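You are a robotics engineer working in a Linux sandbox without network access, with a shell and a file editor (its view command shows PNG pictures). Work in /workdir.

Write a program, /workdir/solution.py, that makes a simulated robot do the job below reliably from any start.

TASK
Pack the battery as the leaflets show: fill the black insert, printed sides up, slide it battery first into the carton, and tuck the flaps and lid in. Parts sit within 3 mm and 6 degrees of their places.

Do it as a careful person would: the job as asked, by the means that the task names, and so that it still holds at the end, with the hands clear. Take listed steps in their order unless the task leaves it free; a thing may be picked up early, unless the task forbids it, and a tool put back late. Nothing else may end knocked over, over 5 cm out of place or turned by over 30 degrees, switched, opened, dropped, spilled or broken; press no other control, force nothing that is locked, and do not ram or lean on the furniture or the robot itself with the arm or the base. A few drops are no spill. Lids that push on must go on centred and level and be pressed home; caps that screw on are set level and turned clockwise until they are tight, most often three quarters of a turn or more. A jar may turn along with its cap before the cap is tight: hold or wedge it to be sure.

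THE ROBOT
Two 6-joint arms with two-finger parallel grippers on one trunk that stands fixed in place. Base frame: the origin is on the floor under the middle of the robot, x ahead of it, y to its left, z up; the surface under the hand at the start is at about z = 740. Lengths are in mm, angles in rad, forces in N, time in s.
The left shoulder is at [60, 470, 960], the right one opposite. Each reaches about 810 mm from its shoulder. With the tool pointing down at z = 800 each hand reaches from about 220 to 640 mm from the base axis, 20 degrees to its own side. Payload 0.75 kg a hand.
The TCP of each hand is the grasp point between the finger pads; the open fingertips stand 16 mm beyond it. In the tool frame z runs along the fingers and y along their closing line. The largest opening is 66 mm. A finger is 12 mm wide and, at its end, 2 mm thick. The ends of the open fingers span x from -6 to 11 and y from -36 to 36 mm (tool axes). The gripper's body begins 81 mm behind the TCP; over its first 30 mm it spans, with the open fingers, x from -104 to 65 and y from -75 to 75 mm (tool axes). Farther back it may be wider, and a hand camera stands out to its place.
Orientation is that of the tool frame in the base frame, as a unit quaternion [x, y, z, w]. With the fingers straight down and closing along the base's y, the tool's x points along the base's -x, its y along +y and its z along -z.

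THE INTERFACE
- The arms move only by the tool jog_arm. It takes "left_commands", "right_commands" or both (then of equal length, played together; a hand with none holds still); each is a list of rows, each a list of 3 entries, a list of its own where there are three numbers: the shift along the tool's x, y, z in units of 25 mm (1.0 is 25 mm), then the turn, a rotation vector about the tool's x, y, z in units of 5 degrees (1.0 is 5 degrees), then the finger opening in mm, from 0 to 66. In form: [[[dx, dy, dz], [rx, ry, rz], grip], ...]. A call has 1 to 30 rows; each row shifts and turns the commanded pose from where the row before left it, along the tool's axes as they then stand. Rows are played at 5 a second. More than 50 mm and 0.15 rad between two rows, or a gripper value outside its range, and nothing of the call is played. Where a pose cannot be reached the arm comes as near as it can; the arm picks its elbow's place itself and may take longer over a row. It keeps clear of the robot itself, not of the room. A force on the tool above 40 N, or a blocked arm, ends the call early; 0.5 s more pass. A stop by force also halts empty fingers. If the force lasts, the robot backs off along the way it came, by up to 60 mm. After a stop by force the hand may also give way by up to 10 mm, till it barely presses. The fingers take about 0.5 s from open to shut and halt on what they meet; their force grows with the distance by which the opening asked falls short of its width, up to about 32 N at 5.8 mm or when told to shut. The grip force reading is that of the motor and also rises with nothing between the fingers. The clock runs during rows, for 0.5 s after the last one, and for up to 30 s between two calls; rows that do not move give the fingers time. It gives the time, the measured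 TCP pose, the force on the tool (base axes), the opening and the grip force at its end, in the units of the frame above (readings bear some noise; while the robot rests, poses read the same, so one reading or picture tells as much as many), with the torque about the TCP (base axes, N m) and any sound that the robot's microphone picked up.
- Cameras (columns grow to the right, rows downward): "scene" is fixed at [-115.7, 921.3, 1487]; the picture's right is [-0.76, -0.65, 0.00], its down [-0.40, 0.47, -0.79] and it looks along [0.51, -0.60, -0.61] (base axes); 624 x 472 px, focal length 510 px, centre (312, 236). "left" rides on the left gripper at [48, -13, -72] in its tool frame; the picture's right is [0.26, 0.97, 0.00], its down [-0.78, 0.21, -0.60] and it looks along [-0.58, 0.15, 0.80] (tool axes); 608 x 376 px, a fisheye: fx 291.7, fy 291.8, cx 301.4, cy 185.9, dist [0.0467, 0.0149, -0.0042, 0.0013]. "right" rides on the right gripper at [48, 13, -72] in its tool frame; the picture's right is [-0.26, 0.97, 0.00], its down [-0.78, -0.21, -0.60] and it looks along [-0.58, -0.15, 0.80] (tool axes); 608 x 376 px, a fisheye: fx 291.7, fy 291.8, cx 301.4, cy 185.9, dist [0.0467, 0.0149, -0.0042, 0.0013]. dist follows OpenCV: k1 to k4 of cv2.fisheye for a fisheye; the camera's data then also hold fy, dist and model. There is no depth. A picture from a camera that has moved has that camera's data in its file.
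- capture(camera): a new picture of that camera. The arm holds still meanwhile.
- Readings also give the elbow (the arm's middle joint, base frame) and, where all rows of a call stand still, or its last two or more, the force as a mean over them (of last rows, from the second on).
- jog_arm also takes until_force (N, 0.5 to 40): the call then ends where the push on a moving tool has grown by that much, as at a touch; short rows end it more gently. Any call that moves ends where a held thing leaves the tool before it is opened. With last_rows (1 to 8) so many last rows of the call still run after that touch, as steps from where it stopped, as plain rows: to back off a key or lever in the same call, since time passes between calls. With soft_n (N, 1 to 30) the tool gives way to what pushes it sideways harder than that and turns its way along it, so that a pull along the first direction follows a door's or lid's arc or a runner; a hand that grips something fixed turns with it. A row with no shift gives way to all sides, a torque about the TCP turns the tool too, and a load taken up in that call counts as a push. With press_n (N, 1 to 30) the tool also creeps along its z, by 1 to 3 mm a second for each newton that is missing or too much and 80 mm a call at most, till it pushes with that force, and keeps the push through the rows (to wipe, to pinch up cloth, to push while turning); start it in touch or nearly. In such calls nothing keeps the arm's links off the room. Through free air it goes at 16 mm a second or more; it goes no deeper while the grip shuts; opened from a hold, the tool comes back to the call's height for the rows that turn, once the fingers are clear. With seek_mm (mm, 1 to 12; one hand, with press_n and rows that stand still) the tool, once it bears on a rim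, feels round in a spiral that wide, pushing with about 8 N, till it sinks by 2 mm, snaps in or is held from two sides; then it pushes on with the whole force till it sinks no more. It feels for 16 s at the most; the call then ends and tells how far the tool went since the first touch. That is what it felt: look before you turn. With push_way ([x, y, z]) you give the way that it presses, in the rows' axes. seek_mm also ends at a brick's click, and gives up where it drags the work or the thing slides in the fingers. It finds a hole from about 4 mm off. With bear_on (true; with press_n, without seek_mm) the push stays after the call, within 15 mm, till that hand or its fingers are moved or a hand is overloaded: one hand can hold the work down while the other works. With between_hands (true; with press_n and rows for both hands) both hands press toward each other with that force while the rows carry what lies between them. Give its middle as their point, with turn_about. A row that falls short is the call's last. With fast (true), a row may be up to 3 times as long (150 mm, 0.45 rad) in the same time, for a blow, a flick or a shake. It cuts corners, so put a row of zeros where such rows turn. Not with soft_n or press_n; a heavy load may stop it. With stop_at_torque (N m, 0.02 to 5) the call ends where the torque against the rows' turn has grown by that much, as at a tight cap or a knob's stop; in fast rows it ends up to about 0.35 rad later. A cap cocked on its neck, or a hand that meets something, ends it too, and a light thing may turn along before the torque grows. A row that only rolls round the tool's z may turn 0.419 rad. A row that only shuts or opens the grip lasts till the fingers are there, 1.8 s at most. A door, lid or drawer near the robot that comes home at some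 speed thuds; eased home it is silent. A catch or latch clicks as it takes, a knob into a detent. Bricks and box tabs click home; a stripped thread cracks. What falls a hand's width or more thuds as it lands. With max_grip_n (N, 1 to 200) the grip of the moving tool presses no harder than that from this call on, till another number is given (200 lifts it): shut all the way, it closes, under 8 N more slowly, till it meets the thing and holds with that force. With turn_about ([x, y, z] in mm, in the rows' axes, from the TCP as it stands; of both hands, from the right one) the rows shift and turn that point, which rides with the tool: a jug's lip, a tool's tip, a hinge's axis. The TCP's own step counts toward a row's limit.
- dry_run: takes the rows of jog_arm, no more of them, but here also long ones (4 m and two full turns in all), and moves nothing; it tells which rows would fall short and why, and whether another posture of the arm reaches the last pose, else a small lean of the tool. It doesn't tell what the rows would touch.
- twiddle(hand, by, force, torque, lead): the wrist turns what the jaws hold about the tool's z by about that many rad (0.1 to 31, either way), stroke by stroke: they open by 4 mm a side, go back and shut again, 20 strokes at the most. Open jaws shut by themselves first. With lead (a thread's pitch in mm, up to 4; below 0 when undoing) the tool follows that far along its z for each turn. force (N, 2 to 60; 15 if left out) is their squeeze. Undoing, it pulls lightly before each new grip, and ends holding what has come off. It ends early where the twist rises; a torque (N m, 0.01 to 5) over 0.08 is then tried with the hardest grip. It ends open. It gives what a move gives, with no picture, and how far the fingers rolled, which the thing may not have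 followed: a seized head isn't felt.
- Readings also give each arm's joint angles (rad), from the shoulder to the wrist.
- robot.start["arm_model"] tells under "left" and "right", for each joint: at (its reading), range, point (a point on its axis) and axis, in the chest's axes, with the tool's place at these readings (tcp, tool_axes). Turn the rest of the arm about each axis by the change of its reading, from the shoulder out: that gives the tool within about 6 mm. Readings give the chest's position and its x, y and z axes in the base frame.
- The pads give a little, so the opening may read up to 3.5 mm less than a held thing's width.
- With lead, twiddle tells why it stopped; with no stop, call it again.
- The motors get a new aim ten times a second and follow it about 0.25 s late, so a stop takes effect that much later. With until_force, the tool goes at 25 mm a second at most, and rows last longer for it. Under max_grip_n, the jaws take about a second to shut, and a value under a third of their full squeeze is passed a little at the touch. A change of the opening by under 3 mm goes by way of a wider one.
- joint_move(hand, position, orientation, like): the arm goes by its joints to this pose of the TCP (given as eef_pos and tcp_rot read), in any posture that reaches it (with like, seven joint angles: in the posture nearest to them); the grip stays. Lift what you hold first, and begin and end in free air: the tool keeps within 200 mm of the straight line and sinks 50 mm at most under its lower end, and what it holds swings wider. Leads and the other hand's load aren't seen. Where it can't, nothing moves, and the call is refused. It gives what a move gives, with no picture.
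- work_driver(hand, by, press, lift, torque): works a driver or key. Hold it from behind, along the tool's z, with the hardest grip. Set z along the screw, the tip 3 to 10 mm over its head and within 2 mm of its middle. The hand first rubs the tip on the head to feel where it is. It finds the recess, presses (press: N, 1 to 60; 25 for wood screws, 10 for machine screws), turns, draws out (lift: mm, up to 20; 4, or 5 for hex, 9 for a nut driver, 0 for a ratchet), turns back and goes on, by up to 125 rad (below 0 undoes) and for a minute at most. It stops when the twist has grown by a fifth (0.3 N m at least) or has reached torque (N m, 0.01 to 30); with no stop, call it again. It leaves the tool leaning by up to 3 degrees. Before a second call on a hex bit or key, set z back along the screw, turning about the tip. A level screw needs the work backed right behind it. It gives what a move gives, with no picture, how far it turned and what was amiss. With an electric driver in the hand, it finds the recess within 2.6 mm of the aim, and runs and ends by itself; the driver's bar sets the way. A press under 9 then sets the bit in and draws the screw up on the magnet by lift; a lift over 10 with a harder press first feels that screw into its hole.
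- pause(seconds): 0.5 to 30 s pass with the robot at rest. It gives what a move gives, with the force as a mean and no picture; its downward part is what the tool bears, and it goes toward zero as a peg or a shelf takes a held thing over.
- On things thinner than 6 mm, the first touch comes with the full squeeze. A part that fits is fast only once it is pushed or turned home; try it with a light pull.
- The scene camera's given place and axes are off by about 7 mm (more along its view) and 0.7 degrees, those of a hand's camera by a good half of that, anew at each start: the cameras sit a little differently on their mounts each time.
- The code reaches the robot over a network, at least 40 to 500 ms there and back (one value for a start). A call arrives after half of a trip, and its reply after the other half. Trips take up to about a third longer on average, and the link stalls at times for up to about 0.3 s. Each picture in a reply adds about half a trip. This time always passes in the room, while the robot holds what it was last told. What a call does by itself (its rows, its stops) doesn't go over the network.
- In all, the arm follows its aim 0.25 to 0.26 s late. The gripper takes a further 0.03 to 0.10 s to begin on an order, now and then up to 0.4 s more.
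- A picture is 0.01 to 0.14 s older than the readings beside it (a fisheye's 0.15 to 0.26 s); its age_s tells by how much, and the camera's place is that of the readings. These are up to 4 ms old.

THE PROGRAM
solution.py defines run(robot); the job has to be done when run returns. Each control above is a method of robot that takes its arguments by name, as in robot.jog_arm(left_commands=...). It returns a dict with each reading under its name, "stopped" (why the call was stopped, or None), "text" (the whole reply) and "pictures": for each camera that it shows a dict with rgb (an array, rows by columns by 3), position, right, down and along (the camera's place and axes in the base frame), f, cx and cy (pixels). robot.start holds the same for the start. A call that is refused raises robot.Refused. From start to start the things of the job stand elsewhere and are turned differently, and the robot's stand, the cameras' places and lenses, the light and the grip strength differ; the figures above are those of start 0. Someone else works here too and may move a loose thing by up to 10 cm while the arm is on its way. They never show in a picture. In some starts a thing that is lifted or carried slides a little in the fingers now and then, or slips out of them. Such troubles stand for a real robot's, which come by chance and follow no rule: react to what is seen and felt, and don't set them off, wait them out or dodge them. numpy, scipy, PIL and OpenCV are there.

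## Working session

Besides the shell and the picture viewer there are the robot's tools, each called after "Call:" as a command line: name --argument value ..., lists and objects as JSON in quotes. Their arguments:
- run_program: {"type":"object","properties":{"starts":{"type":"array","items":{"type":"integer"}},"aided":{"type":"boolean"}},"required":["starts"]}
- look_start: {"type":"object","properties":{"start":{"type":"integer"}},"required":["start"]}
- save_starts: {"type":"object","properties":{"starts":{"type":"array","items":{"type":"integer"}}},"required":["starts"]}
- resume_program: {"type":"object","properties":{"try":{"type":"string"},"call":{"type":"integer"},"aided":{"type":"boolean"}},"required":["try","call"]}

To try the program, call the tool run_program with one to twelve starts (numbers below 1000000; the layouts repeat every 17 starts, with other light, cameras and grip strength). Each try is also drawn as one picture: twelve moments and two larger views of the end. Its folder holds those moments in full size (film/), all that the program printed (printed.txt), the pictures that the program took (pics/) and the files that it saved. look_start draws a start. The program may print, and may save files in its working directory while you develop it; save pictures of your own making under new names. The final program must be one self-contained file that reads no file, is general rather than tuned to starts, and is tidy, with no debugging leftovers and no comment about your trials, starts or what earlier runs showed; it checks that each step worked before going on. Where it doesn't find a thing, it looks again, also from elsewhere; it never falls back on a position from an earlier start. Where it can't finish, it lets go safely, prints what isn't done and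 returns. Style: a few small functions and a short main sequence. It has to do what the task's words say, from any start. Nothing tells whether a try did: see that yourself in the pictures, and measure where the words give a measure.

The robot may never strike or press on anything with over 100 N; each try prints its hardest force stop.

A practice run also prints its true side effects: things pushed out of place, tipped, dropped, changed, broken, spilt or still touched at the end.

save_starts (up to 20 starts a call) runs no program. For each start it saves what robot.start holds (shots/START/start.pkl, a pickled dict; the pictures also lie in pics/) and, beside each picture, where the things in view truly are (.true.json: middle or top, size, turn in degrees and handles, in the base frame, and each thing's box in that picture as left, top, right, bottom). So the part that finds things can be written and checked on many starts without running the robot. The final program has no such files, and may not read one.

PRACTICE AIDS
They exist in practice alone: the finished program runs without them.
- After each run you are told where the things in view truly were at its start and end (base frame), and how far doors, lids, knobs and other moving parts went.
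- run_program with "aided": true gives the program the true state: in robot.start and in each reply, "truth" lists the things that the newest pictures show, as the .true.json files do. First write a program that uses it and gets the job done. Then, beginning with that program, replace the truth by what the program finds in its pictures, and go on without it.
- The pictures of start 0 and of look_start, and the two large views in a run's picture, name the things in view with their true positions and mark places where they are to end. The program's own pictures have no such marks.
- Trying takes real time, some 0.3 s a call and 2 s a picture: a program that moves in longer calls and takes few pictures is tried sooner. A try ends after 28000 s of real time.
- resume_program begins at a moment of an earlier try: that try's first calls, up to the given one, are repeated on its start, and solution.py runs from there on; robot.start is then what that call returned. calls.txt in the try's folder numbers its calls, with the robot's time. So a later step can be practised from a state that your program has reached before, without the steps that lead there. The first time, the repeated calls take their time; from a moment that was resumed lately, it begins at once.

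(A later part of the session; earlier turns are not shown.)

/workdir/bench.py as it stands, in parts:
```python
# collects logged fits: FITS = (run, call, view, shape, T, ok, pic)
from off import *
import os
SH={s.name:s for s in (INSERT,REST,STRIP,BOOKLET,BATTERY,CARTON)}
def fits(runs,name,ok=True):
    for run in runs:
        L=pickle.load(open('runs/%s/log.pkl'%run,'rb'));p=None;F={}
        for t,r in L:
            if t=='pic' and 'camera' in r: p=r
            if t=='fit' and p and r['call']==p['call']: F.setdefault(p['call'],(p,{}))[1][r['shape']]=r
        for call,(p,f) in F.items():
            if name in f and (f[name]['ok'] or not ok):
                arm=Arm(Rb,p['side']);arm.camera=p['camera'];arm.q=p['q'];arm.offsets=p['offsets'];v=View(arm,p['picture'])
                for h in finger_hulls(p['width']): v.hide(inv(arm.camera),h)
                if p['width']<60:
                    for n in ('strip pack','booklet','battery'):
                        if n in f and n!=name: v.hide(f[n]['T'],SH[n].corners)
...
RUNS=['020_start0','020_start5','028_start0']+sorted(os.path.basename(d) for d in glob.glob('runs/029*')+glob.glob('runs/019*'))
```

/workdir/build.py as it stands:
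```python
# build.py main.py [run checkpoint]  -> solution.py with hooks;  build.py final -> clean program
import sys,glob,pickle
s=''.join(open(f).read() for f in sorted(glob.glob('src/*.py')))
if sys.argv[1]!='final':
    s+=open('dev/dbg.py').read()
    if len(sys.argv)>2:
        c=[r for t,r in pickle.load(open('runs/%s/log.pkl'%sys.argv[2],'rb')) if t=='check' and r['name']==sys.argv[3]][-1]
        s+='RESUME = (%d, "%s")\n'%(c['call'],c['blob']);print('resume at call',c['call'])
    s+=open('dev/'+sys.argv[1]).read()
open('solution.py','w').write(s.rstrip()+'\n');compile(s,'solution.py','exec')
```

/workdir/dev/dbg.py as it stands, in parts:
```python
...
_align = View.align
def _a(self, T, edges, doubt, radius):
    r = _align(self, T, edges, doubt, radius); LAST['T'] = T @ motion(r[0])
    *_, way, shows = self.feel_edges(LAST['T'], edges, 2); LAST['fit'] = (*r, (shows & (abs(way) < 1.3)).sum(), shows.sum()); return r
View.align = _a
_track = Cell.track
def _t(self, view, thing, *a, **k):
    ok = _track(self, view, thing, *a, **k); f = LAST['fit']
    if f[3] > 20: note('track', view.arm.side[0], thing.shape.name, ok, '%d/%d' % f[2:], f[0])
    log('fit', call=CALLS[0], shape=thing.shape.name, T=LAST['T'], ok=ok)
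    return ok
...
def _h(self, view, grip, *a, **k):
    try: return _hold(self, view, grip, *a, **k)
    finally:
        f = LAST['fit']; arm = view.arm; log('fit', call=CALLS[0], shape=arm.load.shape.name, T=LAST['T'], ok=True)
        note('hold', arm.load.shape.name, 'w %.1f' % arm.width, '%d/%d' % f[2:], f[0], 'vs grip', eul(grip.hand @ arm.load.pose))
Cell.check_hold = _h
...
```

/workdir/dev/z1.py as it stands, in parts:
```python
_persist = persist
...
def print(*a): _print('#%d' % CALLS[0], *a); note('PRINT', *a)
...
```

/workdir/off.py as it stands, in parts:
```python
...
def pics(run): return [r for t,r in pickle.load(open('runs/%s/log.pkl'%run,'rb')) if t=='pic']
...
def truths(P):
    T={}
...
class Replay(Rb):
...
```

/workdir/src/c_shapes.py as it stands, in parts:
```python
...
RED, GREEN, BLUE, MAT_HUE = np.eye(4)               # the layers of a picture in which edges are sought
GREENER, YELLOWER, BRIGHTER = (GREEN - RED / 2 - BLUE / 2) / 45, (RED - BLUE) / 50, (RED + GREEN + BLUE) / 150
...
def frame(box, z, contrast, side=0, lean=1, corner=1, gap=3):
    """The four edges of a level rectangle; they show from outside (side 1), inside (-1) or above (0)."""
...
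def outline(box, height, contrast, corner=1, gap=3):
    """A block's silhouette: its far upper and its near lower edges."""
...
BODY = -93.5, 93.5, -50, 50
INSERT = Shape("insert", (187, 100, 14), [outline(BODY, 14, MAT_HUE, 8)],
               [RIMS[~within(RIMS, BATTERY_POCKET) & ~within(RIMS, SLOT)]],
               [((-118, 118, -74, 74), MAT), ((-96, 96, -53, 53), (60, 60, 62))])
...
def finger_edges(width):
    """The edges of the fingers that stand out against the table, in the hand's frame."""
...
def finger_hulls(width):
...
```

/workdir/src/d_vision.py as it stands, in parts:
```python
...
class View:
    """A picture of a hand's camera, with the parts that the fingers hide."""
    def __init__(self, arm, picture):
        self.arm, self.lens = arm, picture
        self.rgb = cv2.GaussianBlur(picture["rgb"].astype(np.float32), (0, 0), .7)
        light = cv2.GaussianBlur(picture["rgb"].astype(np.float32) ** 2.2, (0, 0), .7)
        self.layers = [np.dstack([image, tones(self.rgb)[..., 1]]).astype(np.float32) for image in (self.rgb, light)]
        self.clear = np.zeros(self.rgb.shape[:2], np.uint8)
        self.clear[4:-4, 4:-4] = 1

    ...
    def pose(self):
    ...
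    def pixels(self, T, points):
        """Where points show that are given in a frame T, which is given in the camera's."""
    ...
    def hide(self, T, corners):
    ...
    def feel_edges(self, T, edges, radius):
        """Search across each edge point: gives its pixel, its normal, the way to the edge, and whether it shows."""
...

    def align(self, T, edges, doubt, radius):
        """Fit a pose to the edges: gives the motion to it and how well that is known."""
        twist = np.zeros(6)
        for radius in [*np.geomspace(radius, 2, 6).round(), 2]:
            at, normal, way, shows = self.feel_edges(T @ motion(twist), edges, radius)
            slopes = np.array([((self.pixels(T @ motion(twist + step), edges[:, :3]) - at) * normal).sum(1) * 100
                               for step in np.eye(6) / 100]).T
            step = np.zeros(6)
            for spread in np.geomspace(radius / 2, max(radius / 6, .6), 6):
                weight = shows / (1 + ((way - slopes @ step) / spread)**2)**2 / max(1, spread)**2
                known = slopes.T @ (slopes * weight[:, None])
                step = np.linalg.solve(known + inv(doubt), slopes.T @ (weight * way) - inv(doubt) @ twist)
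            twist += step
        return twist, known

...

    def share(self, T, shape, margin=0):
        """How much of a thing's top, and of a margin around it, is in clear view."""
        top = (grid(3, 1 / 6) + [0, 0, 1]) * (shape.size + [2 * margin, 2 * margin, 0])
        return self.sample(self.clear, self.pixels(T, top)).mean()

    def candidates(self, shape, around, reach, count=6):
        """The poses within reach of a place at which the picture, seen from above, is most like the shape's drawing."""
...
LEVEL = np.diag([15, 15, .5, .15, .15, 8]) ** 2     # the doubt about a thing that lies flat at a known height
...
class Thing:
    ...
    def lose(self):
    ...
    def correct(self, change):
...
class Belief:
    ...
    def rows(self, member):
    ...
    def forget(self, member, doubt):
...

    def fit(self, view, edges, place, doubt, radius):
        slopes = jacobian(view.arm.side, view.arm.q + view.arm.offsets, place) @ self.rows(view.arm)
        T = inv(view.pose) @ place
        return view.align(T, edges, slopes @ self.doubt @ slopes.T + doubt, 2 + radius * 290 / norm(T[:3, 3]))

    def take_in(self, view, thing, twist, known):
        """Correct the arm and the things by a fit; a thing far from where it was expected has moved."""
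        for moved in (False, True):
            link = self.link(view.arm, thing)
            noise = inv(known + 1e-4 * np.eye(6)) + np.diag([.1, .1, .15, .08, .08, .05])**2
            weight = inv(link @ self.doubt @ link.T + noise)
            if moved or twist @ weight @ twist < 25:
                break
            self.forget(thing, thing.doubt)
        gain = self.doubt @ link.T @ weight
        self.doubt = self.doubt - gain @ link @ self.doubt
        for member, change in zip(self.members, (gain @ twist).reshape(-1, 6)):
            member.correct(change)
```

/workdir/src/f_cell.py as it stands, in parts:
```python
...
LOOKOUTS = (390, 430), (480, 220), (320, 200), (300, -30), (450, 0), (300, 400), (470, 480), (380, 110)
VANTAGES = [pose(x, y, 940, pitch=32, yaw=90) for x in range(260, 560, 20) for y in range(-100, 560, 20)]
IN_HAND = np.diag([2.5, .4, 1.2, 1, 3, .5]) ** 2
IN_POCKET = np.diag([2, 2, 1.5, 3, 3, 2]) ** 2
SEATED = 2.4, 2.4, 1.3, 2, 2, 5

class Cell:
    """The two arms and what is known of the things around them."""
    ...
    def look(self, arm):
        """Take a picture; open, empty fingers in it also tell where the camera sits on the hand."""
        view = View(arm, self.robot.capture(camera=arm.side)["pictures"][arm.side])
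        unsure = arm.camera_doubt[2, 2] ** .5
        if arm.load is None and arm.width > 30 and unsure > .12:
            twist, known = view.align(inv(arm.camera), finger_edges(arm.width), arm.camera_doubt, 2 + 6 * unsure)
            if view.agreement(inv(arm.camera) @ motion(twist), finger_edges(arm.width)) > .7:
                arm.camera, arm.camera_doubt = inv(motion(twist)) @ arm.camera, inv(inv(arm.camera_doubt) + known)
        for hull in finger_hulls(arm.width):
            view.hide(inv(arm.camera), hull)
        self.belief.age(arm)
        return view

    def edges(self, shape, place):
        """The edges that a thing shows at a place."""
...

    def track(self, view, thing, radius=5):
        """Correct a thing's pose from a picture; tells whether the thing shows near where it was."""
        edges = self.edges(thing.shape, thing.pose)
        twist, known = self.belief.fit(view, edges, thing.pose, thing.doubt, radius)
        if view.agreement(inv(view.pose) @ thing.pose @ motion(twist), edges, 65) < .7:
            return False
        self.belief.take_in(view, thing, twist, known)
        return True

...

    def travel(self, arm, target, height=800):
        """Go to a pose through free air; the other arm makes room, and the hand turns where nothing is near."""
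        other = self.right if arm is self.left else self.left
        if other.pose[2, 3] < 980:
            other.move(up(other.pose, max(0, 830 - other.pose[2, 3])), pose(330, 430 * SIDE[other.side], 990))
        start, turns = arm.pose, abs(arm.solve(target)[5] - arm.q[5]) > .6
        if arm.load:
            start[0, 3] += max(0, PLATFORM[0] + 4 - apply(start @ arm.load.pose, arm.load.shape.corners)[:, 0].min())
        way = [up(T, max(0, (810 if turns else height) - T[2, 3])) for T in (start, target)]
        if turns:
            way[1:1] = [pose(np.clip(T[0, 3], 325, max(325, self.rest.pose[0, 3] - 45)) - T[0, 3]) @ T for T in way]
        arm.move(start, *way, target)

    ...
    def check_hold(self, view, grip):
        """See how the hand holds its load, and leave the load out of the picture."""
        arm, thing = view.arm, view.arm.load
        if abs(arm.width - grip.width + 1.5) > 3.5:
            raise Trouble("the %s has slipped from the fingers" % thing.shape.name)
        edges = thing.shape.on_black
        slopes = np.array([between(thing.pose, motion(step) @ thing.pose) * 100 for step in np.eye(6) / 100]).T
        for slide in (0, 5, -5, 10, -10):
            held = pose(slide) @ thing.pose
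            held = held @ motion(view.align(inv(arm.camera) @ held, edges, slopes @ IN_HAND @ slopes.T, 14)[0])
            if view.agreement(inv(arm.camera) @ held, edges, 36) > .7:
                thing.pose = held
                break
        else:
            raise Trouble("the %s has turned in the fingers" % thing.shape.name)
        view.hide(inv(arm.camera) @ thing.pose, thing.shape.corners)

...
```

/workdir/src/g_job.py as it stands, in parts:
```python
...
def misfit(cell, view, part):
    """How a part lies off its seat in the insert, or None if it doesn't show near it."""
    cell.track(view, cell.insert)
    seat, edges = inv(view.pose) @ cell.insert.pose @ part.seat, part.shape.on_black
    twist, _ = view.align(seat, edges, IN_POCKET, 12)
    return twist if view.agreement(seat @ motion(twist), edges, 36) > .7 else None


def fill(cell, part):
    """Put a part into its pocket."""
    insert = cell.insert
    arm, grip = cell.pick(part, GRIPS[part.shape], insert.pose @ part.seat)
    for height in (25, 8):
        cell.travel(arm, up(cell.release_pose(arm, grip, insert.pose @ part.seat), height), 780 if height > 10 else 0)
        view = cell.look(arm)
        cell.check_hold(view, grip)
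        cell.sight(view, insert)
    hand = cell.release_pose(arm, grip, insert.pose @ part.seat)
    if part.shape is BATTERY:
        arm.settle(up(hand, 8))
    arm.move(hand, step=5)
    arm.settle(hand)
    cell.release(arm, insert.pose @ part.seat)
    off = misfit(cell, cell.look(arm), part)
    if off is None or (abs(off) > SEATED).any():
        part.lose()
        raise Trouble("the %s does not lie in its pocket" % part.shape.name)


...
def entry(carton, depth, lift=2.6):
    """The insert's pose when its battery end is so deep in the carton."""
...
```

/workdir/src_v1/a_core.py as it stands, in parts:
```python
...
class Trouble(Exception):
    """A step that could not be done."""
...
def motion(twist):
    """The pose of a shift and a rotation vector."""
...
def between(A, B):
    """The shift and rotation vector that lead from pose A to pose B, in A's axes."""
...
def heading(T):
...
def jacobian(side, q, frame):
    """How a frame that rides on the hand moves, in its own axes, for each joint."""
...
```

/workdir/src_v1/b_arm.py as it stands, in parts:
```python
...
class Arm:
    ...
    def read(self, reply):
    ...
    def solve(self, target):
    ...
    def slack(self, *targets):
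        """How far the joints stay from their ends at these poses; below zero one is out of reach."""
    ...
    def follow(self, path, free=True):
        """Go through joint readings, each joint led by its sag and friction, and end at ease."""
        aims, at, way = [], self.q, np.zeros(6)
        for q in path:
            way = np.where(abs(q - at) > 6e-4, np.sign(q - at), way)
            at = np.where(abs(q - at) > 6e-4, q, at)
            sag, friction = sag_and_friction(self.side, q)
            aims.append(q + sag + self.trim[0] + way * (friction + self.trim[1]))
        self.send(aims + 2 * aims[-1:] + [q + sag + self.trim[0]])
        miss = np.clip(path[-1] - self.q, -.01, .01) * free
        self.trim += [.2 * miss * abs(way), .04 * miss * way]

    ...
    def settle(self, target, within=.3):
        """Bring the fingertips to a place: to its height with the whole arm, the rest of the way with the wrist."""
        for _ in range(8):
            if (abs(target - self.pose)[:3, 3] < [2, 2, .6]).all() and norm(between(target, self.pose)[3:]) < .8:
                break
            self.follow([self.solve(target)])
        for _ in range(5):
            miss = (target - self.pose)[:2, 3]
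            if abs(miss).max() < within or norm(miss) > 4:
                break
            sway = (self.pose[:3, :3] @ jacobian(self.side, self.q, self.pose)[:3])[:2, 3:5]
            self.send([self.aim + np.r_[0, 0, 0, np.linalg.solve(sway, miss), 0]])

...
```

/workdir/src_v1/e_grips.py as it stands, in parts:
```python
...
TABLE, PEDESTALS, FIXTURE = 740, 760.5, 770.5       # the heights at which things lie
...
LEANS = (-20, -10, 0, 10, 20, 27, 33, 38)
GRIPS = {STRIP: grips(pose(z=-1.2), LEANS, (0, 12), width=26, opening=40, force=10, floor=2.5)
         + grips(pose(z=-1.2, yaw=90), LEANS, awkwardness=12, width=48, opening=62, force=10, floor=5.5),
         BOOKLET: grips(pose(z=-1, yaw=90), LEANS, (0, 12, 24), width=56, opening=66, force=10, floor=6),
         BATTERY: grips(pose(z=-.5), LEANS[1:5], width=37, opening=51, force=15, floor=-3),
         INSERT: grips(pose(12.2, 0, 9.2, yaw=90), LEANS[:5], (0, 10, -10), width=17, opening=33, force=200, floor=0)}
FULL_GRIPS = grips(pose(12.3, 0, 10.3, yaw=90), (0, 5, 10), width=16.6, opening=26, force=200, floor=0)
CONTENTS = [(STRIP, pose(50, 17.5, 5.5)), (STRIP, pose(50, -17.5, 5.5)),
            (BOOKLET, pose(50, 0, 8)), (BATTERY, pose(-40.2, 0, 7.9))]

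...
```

```bash
cd /workdir; python3 - <<'E'
def sub(p,*pairs):
    s=open(p).read()
    for a,b in zip(pairs[::2],pairs[1::2]):
        if isinstance(a,tuple):
            i=s.index(a[0]);j=s.index(a[1],i);s=s[:i]+b+s[j:]
        else:
            assert a in s,a
            s=s.replace(a,b)
    open(p,'w').write(s)
open('ed.py','w').write('''def sub(p,*pairs):
    s=open(p).read()
    for a,b in zip(pairs[::2],pairs[1::2]):
        if isinstance(a,tuple):
            i=s.index(a[0]);j=s.index(a[1],i) if a[1] else len(s);s=s[:i]+b+s[j:]
        else:
            assert a in s,a
            s=s.replace(a,b)
    open(p,'w').write(s)
''')
sub('src/c_shapes.py',"[outline(BODY, 14, MAT_HUE, 8)]","[frame(BODY, 14, MAT_HUE, corner=8)]")
sub('src/e_grips.py',"opening=40, force=10, floor=2.5","opening=40, force=10, floor=3.4","floor=5.5","floor=7","force=10, floor=6)","force=10, floor=6.8)","floor=-3","floor=-2.5",
 "17.5, 5.5","17.5, 4.2","pose(50, 0, 8)","pose(50, 0, 7.2)","0, 7.9)","0, 7.1)")
sub('src/b_arm.py',"        self.trim += [.2 * miss * abs(way), .04 * miss * way]","        self.trim = np.clip(self.trim + [.2 * miss * abs(way), .04 * miss * way], [[-.005], [-.002]], [[.005], [.002]])")
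sub('src/d_vision.py',('    def align(','    def share('),'''    def descend(self, T, edges, doubt, radius, twist):
        """Fit a pose to the edges within so many pixels: gives the motion to it and how well that is known."""
        for radius in [*np.geomspace(radius, 2, 6).round(), 2]:
            at, normal, way, shows = self.feel_edges(T @ motion(twist), edges, radius)
            slopes = np.array([((self.pixels(T @ motion(twist + step), edges[:, :3]) - at) * normal).sum(1) * 100
                               for step in np.eye(6) / 100]).T
            step = np.zeros(6)
            for spread in np.geomspace(radius / 2, max(radius / 6, .6), 6):
                weight = shows / (1 + ((way - slopes @ step) / spread)**2)**2 / max(1, spread)**2
                known = slopes.T @ (slopes * weight[:, None])
                step = np.linalg.solve(known + inv(doubt), slopes.T @ (weight * way) - inv(doubt) @ twist)
            twist = twist + step
        return twist, known

    def align(self, T, edges, doubt, reach, least, start=np.zeros(6)):
        """The best fit from a start and from `reach` mm around it: its agreement, its motion, and what it tells."""
        fits = []
        for x, y in ((0, 0), (1, 0), (-1, 0), (0, 1), (0, -1)):
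            twist, known = self.descend(T, edges, doubt, 2 + reach * 290 / norm(T[:3, 3]), start + [x * reach, y * reach, 0, 0, 0, 0])
            fits.append((self.agreement(T @ motion(twist), edges, least), twist, known))
            if fits[-1][0] > .93:
                break
        return max(fits, key=lambda fit: fit[0])

    def agreement(self, T, edges, least=1):
        """The share of the edge points in view, so many at the least, that the picture bears out along and across."""
        *_, way, shows = self.feel_edges(T, edges, 2)
        met, along = shows & (abs(way) < 1.3), abs(edges[:, 3]) > .7
        return min(met.sum() / max(shows.sum(), least), *[(met[some].sum() + 8) / (shows[some].sum() + 8) for some in (along, ~along)])

''',
('    def fit(self, view','    def take_in'),'''    def spread(self, arm, place):
        """The doubt that the arm's offsets cast on a pose that its camera sees."""
        slopes = jacobian(arm.side, arm.q + arm.offsets, place) @ self.rows(arm)
        return slopes @ self.doubt @ slopes.T

''')
sub('src/f_cell.py',"twist, known = view.align(inv(arm.camera), finger_edges(arm.width), arm.camera_doubt, 2 + 6 * unsure)","twist, known = view.descend(inv(arm.camera), finger_edges(arm.width), arm.camera_doubt, 2 + 6 * unsure, np.zeros(6))",
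('    def track(','    def travel('),'''    def track(self, view, thing, reach=5, start=np.zeros(6)):
        """Correct a thing's pose from a picture; tells whether the thing shows near where it was."""
        fit, twist, known = view.align(inv(view.pose) @ thing.pose, self.edges(thing.shape, thing.pose),
                                       thing.doubt + self.belief.spread(view.arm, thing.pose), reach, 65, start)
        if fit > .75:
            self.belief.take_in(view, thing, twist, known)
        return fit > .75

    def detect(self, view, thing):
        """Where a thing may lie in a picture, best first: how well it fits, how much of it shows, and its pose."""
        found, shape = [], thing.shape
        for place in view.candidates(shape, pose(*view.pose[:2, 3], thing.pose[2, 3]), 170 + shape.size.max() / 2):
            T = inv(view.pose) @ place
            fit, twist, _ = view.align(T, self.edges(shape, place), thing.doubt + self.belief.spread(view.arm, place),
                                       shape.size.max() / 14, 45)
            found.append(((fit + view.agreement(T @ motion(twist), shape.marks, 20)) / 2,
                          view.share(T @ motion(twist), shape), place @ motion(twist * (thing.doubt.diagonal() > 1))))
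        return sorted(found, key=lambda entry: -entry[0])

    def adopt(self, view, thing, place):
        """Take a thing to be at a new place, and to lie flat on the table if it nearly does."""
        if abs(place[2, 3] - TABLE) < 5 and place[2, 2] > .999 and thing.shape is INSERT:
            place, thing.doubt = pose(*place[:2, 3], TABLE, yaw=heading(place)), LEVEL
        thing.pose = place
        self.belief.forget(thing, thing.doubt)
        return self.track(view, thing, 12) and self.track(view, thing)

    def spot(self, view, thing, reach=8):
        """Track a thing, if need be from where a search of the picture finds it nearby."""
        if self.track(view, thing, reach):
            return True
        if view.share(inv(view.pose) @ thing.pose, thing.shape) > .3:
            for fit, _, place in self.detect(view, thing):
                off = between(thing.pose, place)
                if fit > .83 and norm(off[:3]) < 45 and norm(off[3:]) < 20 and self.track(view, thing, 8, off):
                    return self.track(view, thing)
        return False

    def sight(self, view, thing, reach=8):
        """Correct the pose of a thing that must be in view, near where it was."""
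        if not self.spot(view, thing, reach):
            thing.lose()
            raise Trouble("the %s is not where it was" % thing.shape.name)

    def search(self, thing, wanted=lambda place: True):
        """Look for a thing from above: where it was, wherever something like it shows, and all over the table."""
        arm, shape, was = self.left, thing.shape, thing.pose
        hints = [was] + [pose(x, y, was[2, 3], yaw=90) for x, y in sorted(LOOKOUTS, key=lambda spot: norm(spot - was[:2, 3]))]
        spots = [spot for spot in VANTAGES if arm.slack(spot) > .1]
        for turn in range(14):
            view = self.look(arm)
            for other in (self.carton, self.insert, self.rest):
                if other is not thing and other in self.belief.members and not other.lost:
                    self.spot(view, other, 10)
            for fit, share, place in self.detect(view, thing):
                if wanted(place) and fit > .83 and share > .8 and self.adopt(view, thing, place):
                    thing.lost = False
                    return thing
                if wanted(place) and fit > .75 and turn % 3 != 2:
                    hints.insert(0, place)
                    break
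            hint = hints.pop(0) if hints else was
            best = max(spots, key=lambda spot: view.share(inv(spot @ arm.camera) @ hint, shape, 20) - norm((spot - hint)[:3, 3]) / 500)
            spots = [spot for spot in spots if norm((spot - best)[:3, 3]) > 30]
            self.travel(arm, best)
        raise Trouble("the %s was not found" % shape.name)

    def calibrate(self, arm):
        """Let an arm that has seen nothing yet look at the insert from two sides."""
        for lean in (pose(0, -30, 180, pitch=32, yaw=-90), pose(0, -30, 110, pitch=20, yaw=-50)):
            self.travel(arm, pose(*self.insert.pose[:3, 3]) @ lean)
            self.sight(self.look(arm), self.insert, 10)
        arm.calibrated = True

''',
('        for slide in (0, 5','        view.hide(inv(arm.camera) @ thing.pose'),'''        fit, twist, _ = view.align(inv(arm.camera) @ thing.pose, edges, slopes @ IN_HAND @ slopes.T, 5, 36)
        if fit < .7:
            raise Trouble("the %s has turned in the fingers" % thing.shape.name)
        thing.correct(twist)
''',
"IN_POCKET = np.diag([2, 2, 1.5, 3, 3, 2]) ** 2","IN_POCKET = np.diag([3, 3, .05, 3, 3, 3]) ** 2","SEATED = 2.4, 2.4, 1.3, 2, 2, 5","SEATED = 2.4, 2.4, 3, 3, 3, 5")
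sub('src/g_job.py',('    seat, edges = inv(view.pose)','\n\ndef fill'),'''    fit, twist, _ = view.align(inv(view.pose) @ cell.insert.pose @ part.seat, part.shape.on_black, IN_POCKET, 5, 36)
    return twist if fit > .7 else None
''')
sub('dev/dbg.py',('def _a(self','View.align = _a'),'''def _a(self, T, edges, *a):
    r = _align(self, T, edges, *a); LAST['T'] = T @ motion(r[1])
    *_, way, shows = self.feel_edges(LAST['T'], edges, 2); LAST['fit'] = (r[1], r[0], (shows & (abs(way) < 1.3)).sum(), shows.sum()); return r
''',"ok, '%d/%d' % f[2:], f[0])","ok, '%.2f %d/%d' % f[1:], f[0])","arm.width, '%d/%d' % f[2:]","arm.width, '%.2f %d/%d' % f[1:]")
E
cat > t18.py <<'E'
# robustness of the insert fit to a wrong prior
from bench import *
import time,sys
D=np.diag([15,15,3,1.5,1.5,8])**2;E=INSERT.edges;rng=np.random.default_rng(0);G=[];bad=[]
for run,call,v,T,p in fits(RUNS,'insert'):
    if run=='029_start2' and call in(48,): continue
    f0,tw,kn=v.align(T,E,D/4,12,65);T=T@motion(tw);*_,shows=v.feel_edges(T,E,2)
    if shows.sum()<65: continue
    res=[]
    for k in range(3):
        P=T@motion(rng.normal(size=6)*[7,7,2,.7,.7,1.5]);f,tw,kn=v.align(P,E,D,8,65);e=between(T,P@motion(tw));res.append((f,norm(e[:2]),np.sqrt(np.diag(inv(kn+inv(D)))[:2]).max()))
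    G.append((f0,*np.array(res).T.ravel()))
    if f0<.85 or any(f>.75 and e>2 for f,e,s in res): print(run,call,'%.2f'%f0,shows.sum(),np.array(res).ravel())
G=np.array(G);print(len(G),np.percentile(G[:,0],[1,5,20,50]),'accept',(G[:,1:4]>.75).mean(),'false',((G[:,1:4]>.75)&(G[:,4:7]>2)).mean())
E
time python3 t18.py
```

```text
020_start0 26 0.80 94 [0.8  0.02 0.23 0.8  0.04 0.23 0.8  0.05 0.23]
020_start0 144 0.85 71 [0.52 4.03 0.7  0.6  3.71 0.6  0.6  8.46 0.68]
020_start0 146 0.67 76 [ 0.67  3.69 14.99  0.71  1.67 14.98  0.8   2.6   0.51]
020_start0 148 0.62 72 [ 0.66 18.2   1.41  0.67 18.61  1.35  0.64  9.28  1.29]
020_start0 153 0.24 86 [ 0.19 12.31  0.68  0.46 18.84  2.23  0.18 13.3   1.75]
028_start0 143 0.78 95 [0.8  0.02 0.24 0.8  0.02 0.24 0.8  0.04 0.24]
028_start0 145 0.72 95 [0.72 0.   0.32 0.72 0.05 0.31 0.72 0.05 0.31]
028_start0 147 0.64 95 [0.55 1.36 0.42 0.64 0.08 0.33 0.64 0.23 0.31]
028_start0 149 0.57 95 [0.59 0.09 0.33 0.57 0.22 0.31 0.57 0.17 0.32]
019_start1 8 0.76 171 [1.   0.63 0.21 0.98 0.62 0.2  1.   0.63 0.2 ]
019_start1 14 0.86 193 [1.   2.18 0.37 1.   2.27 0.35 1.   2.32 0.33]
019_start1 18 0.97 168 [0.97 0.78 0.88 0.97 0.38 0.91 0.97 2.28 1.08]
029_start1 50 0.67 100 [1.   4.48 2.73 0.67 1.09 2.89 0.67 1.44 2.78]
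029_start2 90 0.92 114 [1.   2.04 1.11 1.   2.57 1.11 0.92 0.11 1.31]
029_start2 106 0.73 100 [1.   0.58 0.17 1.   0.59 0.17 0.98 0.51 0.18]
029_start2 116 0.66 127 [1.   2.07 2.29 1.   2.12 2.32 1.   1.07 2.27]
029_start6 19 0.58 136 [1.   1.97 1.   1.   2.06 1.03 1.   1.93 1.06]
029_start6 20 0.58 136 [1.   1.65 1.05 1.   1.79 1.08 1.   1.78 1.01]
029_start6 21 0.58 136 [1.   1.69 1.04 1.   1.59 1.07 1.   1.8  1.05]
183 [0.58 0.67 0.97 1.  ] accept 0.9453551912568307 false 0.020036429872495445
real	0m23.901s
user	0m23.547s
sys	0m0.268s
```

```bash
cd /workdir; python3 - <<'E'
from ed import sub
sub('src/d_vision.py','light = cv2.GaussianBlur(picture["rgb"].astype(np.float32) ** 2.2, (0, 0), .7)','light = cv2.GaussianBlur(255 * (picture["rgb"] / 255) ** 2.2, (0, 0), .7)')
sub('src/c_shapes.py',"frame(BODY, 14, MAT_HUE, corner=8)","frame(BODY, 14, MAT_HUE + BRIGHTER / 3, corner=8)")
E
python3 t18.py; cat > t19.py <<'E'
# detection of the insert in survey pictures
from bench import *
c=Cell(Replay())
for run in ['029_start3','029_start4','029_start1','029_start6']:
    out=[]
    for p in pics(run)[:16]:
        arm=getattr(c,p['side']);arm.camera=p['camera'];arm.q=p['q'];arm.offsets=p['offsets'];v=View(arm,p['picture'])
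        if p['width']<60 or arm.pose[2,3]<900: continue
        for h in finger_hulls(p['width']): v.hide(inv(arm.camera),h)
        I=truths([p]).get('pocket insert',[None])[0]
        d=c.detect(v,c.insert)[:2]
        out.append('#%d '%p['call']+' '.join('%s%.2f/%.1f'%('*' if I is not None and norm(between(I,q))<40 else '',f,s) for f,s,q in d))
    print(run,' | '.join(out))
E
time python3 t19.py
```

```text
020_start0 11 1.00 190 [1.   2.22 1.44 1.   0.65 0.8  1.   0.68 0.8 ]
020_start0 148 0.62 72 [ 0.83 17.2   1.31  0.81 17.96  1.32  0.82 17.67  1.34]
020_start0 153 0.33 86 [ 0.36 12.64  0.29  0.33  0.42  0.55  0.29 15.51  0.28]
019_start1 8 0.76 171 [1.   0.65 0.21 0.96 0.64 0.2  1.   0.65 0.21]
019_start1 12 0.85 194 [0.99 1.9  0.35 0.99 1.92 0.35 0.99 1.84 0.36]
019_start1 14 0.86 193 [1.   2.23 0.38 1.   2.32 0.35 1.   2.37 0.33]
019_start1 18 0.97 168 [0.97 0.56 0.88 0.97 0.21 0.9  0.97 2.29 1.06]
029_start1 50 0.67 100 [0.86 1.97 2.71 0.67 0.97 2.89 0.67 1.15 2.86]
029_start2 90 0.92 114 [1.   1.84 1.1  1.   2.33 1.1  0.92 0.28 1.29]
029_start2 106 0.73 100 [1.   0.57 0.17 1.   0.58 0.17 0.98 0.51 0.18]
029_start2 116 0.79 124 [0.99 0.31 2.24 0.99 0.94 2.31 0.99 2.56 2.26]
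029_start6 19 0.56 137 [1.   2.14 1.01 0.96 2.34 1.06 1.   2.09 1.08]
029_start6 20 0.56 138 [1.   1.7  1.08 1.   1.87 1.1  1.   1.88 1.02]
029_start6 21 0.56 137 [1.   1.81 1.06 1.   1.67 1.1  1.   1.89 1.08]
183 [0.56 0.85 0.98 1.  ] accept 0.9672131147540983 false 0.023679417122040074
029_start3 #3 0.51/0.6 0.39/1.0 | #4 0.46/0.9 0.43/1.0 | #6 *1.00/1.0 0.67/0.5 | #8 *1.00/0.8 0.44/0.7 | #10 *0.99/1.0 0.63/0.5 | #12 *0.86/1.0 0.61/0.6 | #14 *1.00/0.6 0.58/1.0 | #16 *0.98/0.8 0.49/1.0 | #18 *0.87/1.0 0.66/0.6 | #20 0.58/1.0 0.54/0.7 | #22 *1.00/1.0 0.61/0.5 | #24 0.29/1.0 0.27/1.0 | #26 0.43/0.8 0.36/0.4 | #28 0.37/0.9 0.35/0.8 | #30 *0.99/0.9 0.53/0.4 | #32 *0.97/1.0 0.63/0.6
029_start4 #3 *0.90/0.7 0.39/1.0 | #4 *0.97/0.7 0.37/1.0 | #6 *0.81/1.0 0.68/0.3 | #8 0.54/0.6 0.49/0.6 | #10 *0.91/0.9 0.56/0.7 | #12 0.62/0.4 0.43/0.4 | #14 *0.95/1.0 0.80/0.4 | #16 0.72/0.4 0.56/1.0 | #18 0.52/0.7 0.49/1.0 | #20 *0.86/0.6 0.52/1.0 | #22 *0.94/0.8 0.47/1.0 | #24 *0.94/0.7 0.49/0.7 | #27 *0.88/1.0 0.69/0.3 | #29 *0.89/0.5 0.56/0.5 | #31 *0.76/1.0 0.54/0.4 | #33 *0.98/0.9 0.88/0.4
029_start1 #3 0.29/0.8 0.29/0.9 | #5 0.37/1.0 0.33/1.0 | #6 0.47/1.0 0.38/1.0 | #8 *1.00/0.6 0.57/0.7 | #10 *1.00/1.0 0.71/0.6 | #11 *1.00/1.0 0.76/0.5 | #13 *1.00/0.6 0.60/1.0 | #14 *0.99/0.6 0.41/1.0 | #15 *1.00/0.6 0.55/1.0 | #16 *1.00/0.6 0.60/1.0 | #17 *0.99/0.6 0.45/1.0 | #22 *1.00/1.0 0.48/0.5
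029_start6 #3 0.47/1.0 0.43/1.0 | #4 0.55/0.6 0.52/0.6 | #6 *0.95/1.0 0.59/0.5 | #8 *0.96/0.8 0.52/0.6 | #10 *1.00/0.7 0.60/0.5 | #12 *0.93/1.0 0.47/0.5 | #14 *0.94/1.0 0.50/0.9 | #15 *0.94/1.0 0.57/0.9 | #17 *1.00/0.6 0.58/1.0 | #18 *1.00/0.6 0.59/1.0 | #19 *1.00/0.6 0.60/1.0 | #20 *1.00/0.6 0.60/1.0 | #21 *1.00/0.6 0.59/1.0
real	0m39.103s
user	0m39.150s
sys	0m0.140s
```

```bash
cd /workdir; python3 - <<'E'
from ed import sub
sub('src/d_vision.py','''        for x, y in ((0, 0), (1, 0), (-1, 0), (0, 1), (0, -1)):
            twist, known = self.descend(T, edges, doubt, 2 + reach * 290 / norm(T[:3, 3]), start + [x * reach, y * reach, 0, 0, 0, 0])
''','''        for x, y, share in ((0, 0, 1), (0, 0, .3), (1, 0, .7), (-1, 0, .7), (0, 1, .7), (0, -1, .7)):
            radius = 2 + share * reach * 290 / norm(T[:3, 3])
            twist, known = self.descend(T, edges, doubt, radius, start + [x * reach, y * reach, 0, 0, 0, 0])
''')
sub('src/b_arm.py','''            self.follow([self.solve(target)])
''','''            self.follow([self.solve(target)])
        if norm((target - self.pose)[:3, 3]) > 5:
            raise Trouble("the hand has met something")
''',"if abs(miss).max() < within or norm(miss) > 4:","if abs(miss).max() < within:")
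E
python3 build.py z1.py
```

```text
(no output)
```

Call:
run_program --starts '[2,3,4,5]' --aided true

```text
start 2: the program ran to its end; ended at 612 s after 284 calls; force stops 0; side effects: none; picture: runs/030_start2/film.png
truly, at the start (base frame, mm): pocket insert middle [345.0, -54.0, 747.0], turned 83.0 degrees; replacement battery middle [489.0, 77.0, 762.0], turned -93.0 degrees; warranty booklet middle [480.0, -113.0, 761.0], turned -93.0 degrees; adhesive strip pack middle [454.0, -22.0, 761.0], turned -93.0 degrees; adhesive strip pack middle [514.0, -25.0, 761.0], turned -93.0 degrees; open battery carton middle [370.0, 440.0, 780.0], turned 180.0 degrees; white cell nest middle [525.0, -338.0, 746.0], turned -90.0 degrees; blue cell nest middle [525.0, -423.0, 746.0], turned -90.0 degrees; parts rest middle [485.0, -13.0, 750.0], turned -93.0 degrees; tuck tongue middle [370.0, 316.0, 768.0], turned to 80.0 degrees (shut -20.0, open 90.0); carton lid middle [370.0, 331.0, 769.0], turned to 100.0 degrees (shut 0.0, open 175.0); dust flap middle [426.0, 332.0, 781.0], turned to 105.0 degrees (shut 0.0, open 150.0); slim sample battery middle [675.0, -347.0, 762.0], turned 0.0 degrees; yellow cell nest middle [525.0, -508.0, 746.0], turned -90.0 degrees; short sample battery middle [675.0, -425.0, 762.0], turned 0.0 degrees; cell rest middle [675.0, -425.0, 750.0], turned -90.0 degrees
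truly, at the end (base frame, mm): pocket insert middle [337.0, 88.0, 747.0], turned -92.0 degrees; replacement battery middle [337.0, 129.0, 749.0], turned -92.0 degrees; warranty booklet middle [335.0, 38.0, 749.0], turned -92.0 degrees; open battery carton middle [370.0, 440.0, 780.0], turned 180.0 degrees; dust flap middle [314.0, 332.0, 781.0], turned to 105.0 degrees (shut 0.0, open 150.0); carton lid middle [370.0, 331.0, 769.0], turned to 100.0 degrees (shut 0.0, open 175.0); dust flap middle [426.0, 332.0, 781.0], turned to 105.0 degrees (shut 0.0, open 150.0); tuck tongue middle [370.0, 316.0, 768.0], turned to 80.0 degrees (shut -20.0, open 90.0); leaflet middle [603.0, 482.0, 873.0], turned -97.0 degrees; blue cell nest middle [525.0, -423.0, 746.0], turned -90.0 degrees; yellow cell nest middle [525.0, -508.0, 746.0], turned -90.0 degrees; white cell nest middle [525.0, -338.0, 746.0], turned -90.0 degrees; short sample battery middle [675.0, -425.0, 762.0], turned 0.0 degrees; long sample battery middle [675.0, -503.0, 762.0], turned 0.0 degrees; slim sample battery middle [675.0, -347.0, 762.0], turned 0.0 degrees; cell rest middle [675.0, -425.0, 750.0], turned -90.0 degrees
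truly, parts that move: tuck tongue turns from -20 (shut) to 90 (open) degrees: 80 at the start, 80 to 80 on the way, 80 at the end; carton lid turns from 0 (shut) to 175 (open) degrees: 100 at the start, 100 to 100 on the way, 100 at the end; dust flap turns from 0 (shut) to 150 (open) degrees: 105 at the start, 105 to 105 on the way, 105 at the end; dust flap turns from 0 (shut) to 150 (open) degrees: 105 at the start, 105 to 105 on the way, 105 at the end; dust flap turns from 0 (shut) to 150 (open) degrees: 105 at the start, 105 to 105 on the way, 105 at the end
#164 Trying again: the battery does not lie in its pocket
#195 Trying again: the battery was not found
#224 Trying again: the battery was not found
#253 Trying again: the battery was not found
#282 Not finished: the battery was not found

start 3: the program ran to its end; ended at 287 s after 103 calls; force stops 0; side effects: none; picture: runs/030_start3/film.png
truly, at the start (base frame, mm): pocket insert middle [255.0, 60.0, 747.0], turned -95.0 degrees; replacement battery middle [392.0, 47.0, 762.0], turned -79.0 degrees; warranty booklet middle [430.0, -139.0, 761.0], turned -79.0 degrees; adhesive strip pack middle [383.0, -57.0, 761.0], turned -79.0 degrees; adhesive strip pack middle [441.0, -45.0, 761.0], turned -79.0 degrees; open battery carton middle [320.0, 340.0, 780.0], turned 180.0 degrees; dust flap middle [376.0, 232.0, 781.0], turned to 105.0 degrees (shut 0.0, open 150.0); tuck tongue middle [320.0, 216.0, 768.0], turned to 80.0 degrees (shut -20.0, open 90.0); dust flap middle [264.0, 232.0, 781.0], turned to 105.0 degrees (shut 0.0, open 150.0); carton lid middle [320.0, 231.0, 769.0], turned to 100.0 degrees (shut 0.0, open 175.0); parts rest middle [410.0, -41.0, 750.0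], turned -79.0 degrees; leaflet middle [672.0, -73.0, 873.0], turned -90.0 degrees; white cell nest middle [475.0, -438.0, 746.0], turned -90.0 degrees; leaflet middle [655.0, 375.0, 873.0], turned -82.0 degrees; slim sample battery middle [625.0, -447.0, 762.0], turned 0.0 degrees; blue cell nest middle [475.0, -523.0, 746.0], turned -90.0 degrees
truly, at the end (base frame, mm): pocket insert middle [255.0, 60.0, 747.0], turned -95.0 degrees; replacement battery middle [392.0, 47.0, 762.0], turned -79.0 degrees; warranty booklet middle [430.0, -139.0, 761.0], turned -79.0 degrees; adhesive strip pack middle [383.0, -57.0, 761.0], turned -79.0 degrees; adhesive strip pack middle [441.0, -45.0, 761.0], turned -79.0 degrees; open battery carton middle [320.0, 340.0, 780.0], turned 180.0 degrees; white cell nest middle [475.0, -438.0, 746.0], turned -90.0 degrees; dust flap middle [376.0, 232.0, 781.0], turned to 105.0 degrees (shut 0.0, open 150.0); blue cell nest middle [475.0, -523.0, 746.0], turned -90.0 degrees; dust flap middle [264.0, 232.0, 781.0], turned to 105.0 degrees (shut 0.0, open 150.0); carton lid middle [320.0, 231.0, 769.0], turned to 100.0 degrees (shut 0.0, open 175.0); tuck tongue middle [320.0, 216.0, 768.0], turned to 80.0 degrees (shut -20.0, open 90.0); yellow cell nest middle [475.0, -608.0, 746.0], turned -90.0 degrees; leaflet middle [655.0, 375.0, 873.0], turned -82.0 degrees; slim sample battery middle [625.0, -447.0, 762.0], turned 0.0 degrees; short sample battery middle [625.0, -525.0, 762.0], turned 0.0 degrees
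truly, parts that move: dust flap turns from 0 (shut) to 150 (open) degrees: 105 at the start, 105 to 105 on the way, 105 at the end; tuck tongue turns from -20 (shut) to 90 (open) degrees: 80 at the start, 80 to 80 on the way, 80 at the end; dust flap turns from 0 (shut) to 150 (open) degrees: 105 at the start, 105 to 105 on the way, 105 at the end; carton lid turns from 0 (shut) to 175 (open) degrees: 100 at the start, 100 to 100 on the way, 100 at the end; dust flap turns from 0 (shut) to 150 (open) degrees: 105 at the start, 105 to 105 on the way, 105 at the end
#18 Trying again: the insert is not where it was
#41 Trying again: the insert is not where it was
#64 Trying again: the insert is not where it was
#82 Trying again: the insert is not where it was
#100 Not finished: the insert is not where it was

start 4: the program ran to its end; ended at 312 s after 165 calls; force stops 0; side effects: none; picture: runs/030_start4/film.png
truly, at the start (base frame, mm): pocket insert middle [242.0, 241.0, 747.0], turned -99.0 degrees; replacement battery middle [450.0, 200.0, 762.0], turned -91.0 degrees; warranty booklet middle [447.0, 10.0, 761.0], turned -91.0 degrees; adhesive strip pack middle [419.0, 101.0, 761.0], turned -91.0 degrees; adhesive strip pack middle [479.0, 100.0, 761.0], turned -91.0 degrees; open battery carton middle [320.0, 490.0, 780.0], turned 180.0 degrees; dust flap middle [376.0, 382.0, 781.0], turned to 105.0 degrees (shut 0.0, open 150.0); carton lid middle [320.0, 381.0, 769.0], turned to 100.0 degrees (shut 0.0, open 175.0); dust flap middle [264.0, 382.0, 781.0], turned to 105.0 degrees (shut 0.0, open 150.0); tuck tongue middle [320.0, 366.0, 768.0], turned to 80.0 degrees (shut -20.0, open 90.0); parts rest middle [449.0, 110.0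, 750.0], turned -91.0 degrees; leaflet middle [675.0, 69.0, 873.0], turned -90.0 degrees; white cell nest middle [475.0, -288.0, 746.0], turned -90.0 degrees; leaflet middle [673.0, 528.0, 873.0], turned -101.0 degrees; blue cell nest middle [475.0, -373.0, 746.0], turned -90.0 degrees; slim sample battery middle [625.0, -297.0, 762.0], turned 0.0 degrees
truly, at the end (base frame, mm): pocket insert middle [331.0, 214.0, 747.0], turned -92.0 degrees; replacement battery middle [450.0, 200.0, 762.0], turned -91.0 degrees; warranty booklet middle [447.0, 10.0, 761.0], turned -91.0 degrees; adhesive strip pack middle [343.0, 148.0, 752.0], turned -93.0 degrees; adhesive strip pack middle [347.0, 164.0, 745.0], turned -93.0 degrees; open battery carton middle [320.0, 490.0, 780.0], turned 180.0 degrees; dust flap middle [376.0, 382.0, 781.0], turned to 105.0 degrees (shut 0.0, open 150.0); carton lid middle [320.0, 381.0, 769.0], turned to 100.0 degrees (shut 0.0, open 175.0); tuck tongue middle [320.0, 366.0, 768.0], turned to 80.0 degrees (shut -20.0, open 90.0); yellow cell nest middle [475.0, -458.0, 746.0], turned -90.0 degrees; blue cell nest middle [475.0, -373.0, 746.0], turned -90.0 degrees; white cell nest middle [475.0, -288.0, 746.0], turned -90.0 degrees; long sample battery middle [625.0, -453.0, 762.0], turned 0.0 degrees; short sample battery middle [625.0, -375.0, 762.0], turned 0.0 degrees; cell rest middle [625.0, -375.0, 750.0], turned -90.0 degrees; leaflet middle [673.0, 528.0, 873.0], turned -101.0 degrees
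truly, parts that move: dust flap turns from 0 (shut) to 150 (open) degrees: 105 at the start, 105 to 105 on the way, 105 at the end; carton lid turns from 0 (shut) to 175 (open) degrees: 100 at the start, 100 to 100 on the way, 100 at the end; dust flap turns from 0 (shut) to 150 (open) degrees: 105 at the start, 105 to 105 on the way, 105 at the end; tuck tongue turns from -20 (shut) to 90 (open) degrees: 80 at the start, 80 to 80 on the way, 80 at the end; dust flap turns from 0 (shut) to 150 (open) degrees: 105 at the start, 105 to 105 on the way, 105 at the end
#77 jog_arm stopped in row 11 (left hand): the held thing left the tool; the commanded  []
#77 Trying again: the arm was stopped: stopped in row 11 (left hand): the held thing left the tool; the commanded pose is now the measured one
#106 Trying again: the strip pack has slipped from the fingers
#122 Trying again: the hand has met something
#145 Trying again: the strip pack has slipped from the fingers
#161 Not finished: the hand has met something

start 5: the program ran to its end; ended at 432 s after 205 calls; force stops 0; side effects: none; picture: runs/030_start5/film.png
truly, at the start (base frame, mm): pocket insert middle [331.0, 127.0, 747.0], turned -102.0 degrees; replacement battery middle [490.0, 247.0, 762.0], turned -91.0 degrees; warranty booklet middle [486.0, 57.0, 761.0], turned -91.0 degrees; adhesive strip pack middle [458.0, 148.0, 761.0], turned -91.0 degrees; adhesive strip pack middle [518.0, 146.0, 761.0], turned -91.0 degrees; open battery carton middle [420.0, 440.0, 780.0], turned 180.0 degrees; dust flap middle [364.0, 332.0, 781.0], turned to 105.0 degrees (shut 0.0, open 150.0); dust flap middle [476.0, 332.0, 781.0], turned to 105.0 degrees (shut 0.0, open 150.0);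 carton lid middle [420.0, 331.0, 769.0], turned to 100.0 degrees (shut 0.0, open 175.0); tuck tongue middle [420.0, 316.0, 768.0], turned to 80.0 degrees (shut -20.0, open 90.0); parts rest middle [488.0, 157.0, 750.0], turned -91.0 degrees; leaflet middle [728.0, 488.0, 873.0], turned -88.0 degrees
truly, at the end (base frame, mm): open battery carton middle [420.0, 440.0, 780.0], turned 180.0 degrees; tuck tongue middle [420.0, 344.0, 788.0], turned to -7.4 degrees (shut -20.0, open 90.0); carton lid middle [420.0, 338.0, 780.0], turned to 11.5 degrees (shut 0.0, open 175.0); blue cell nest middle [575.0, -423.0, 746.0], turned -90.0 degrees; yellow cell nest middle [575.0, -508.0, 746.0], turned -90.0 degrees; white cell nest middle [575.0, -338.0, 746.0], turned -90.0 degrees; parts rest middle [488.0, 157.0, 750.0], turned -91.0 degrees; leaflet middle [728.0, 488.0, 873.0], turned -88.0 degrees
truly, parts that move: dust flap turns from 0 (shut) to 150 (open) degrees: 105 at the start, -0 to 105 on the way, 5.7 at the end; dust flap turns from 0 (shut) to 150 (open) degrees: 105 at the start, -0 to 105 on the way, 32.3 at the end; carton lid turns from 0 (shut) to 175 (open) degrees: 100 at the start, -0 to 100.1 on the way, 11.5 at the end; tuck tongue turns from -20 (shut) to 90 (open) degrees: 80 at the start, -25 to 80 on the way, -7.4 at the end; dust flap turns from 0 (shut) to 150 (open) degrees: 105 at the start, 105 to 105 on the way, 105 at the end; dust flap turns from 0 (shut) to 150 (open) degrees: 105 at the start, 105 to 105 on the way, 105 at the end; dust flap turns from 0 (shut) to 150 (open) degrees: 32.3 at the start, 32.3 to 32.3 on the way, 32.3 at the end; dust flap turns from 0 (shut) to 150 (open) degrees: 32.9 at the start, 32.9 to 32.9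 on the way, 32.9 at the end
#180 Trying again: the lid is not tucked in
#191 Trying again: the lid is not tucked in
#202 The battery is packed.
```

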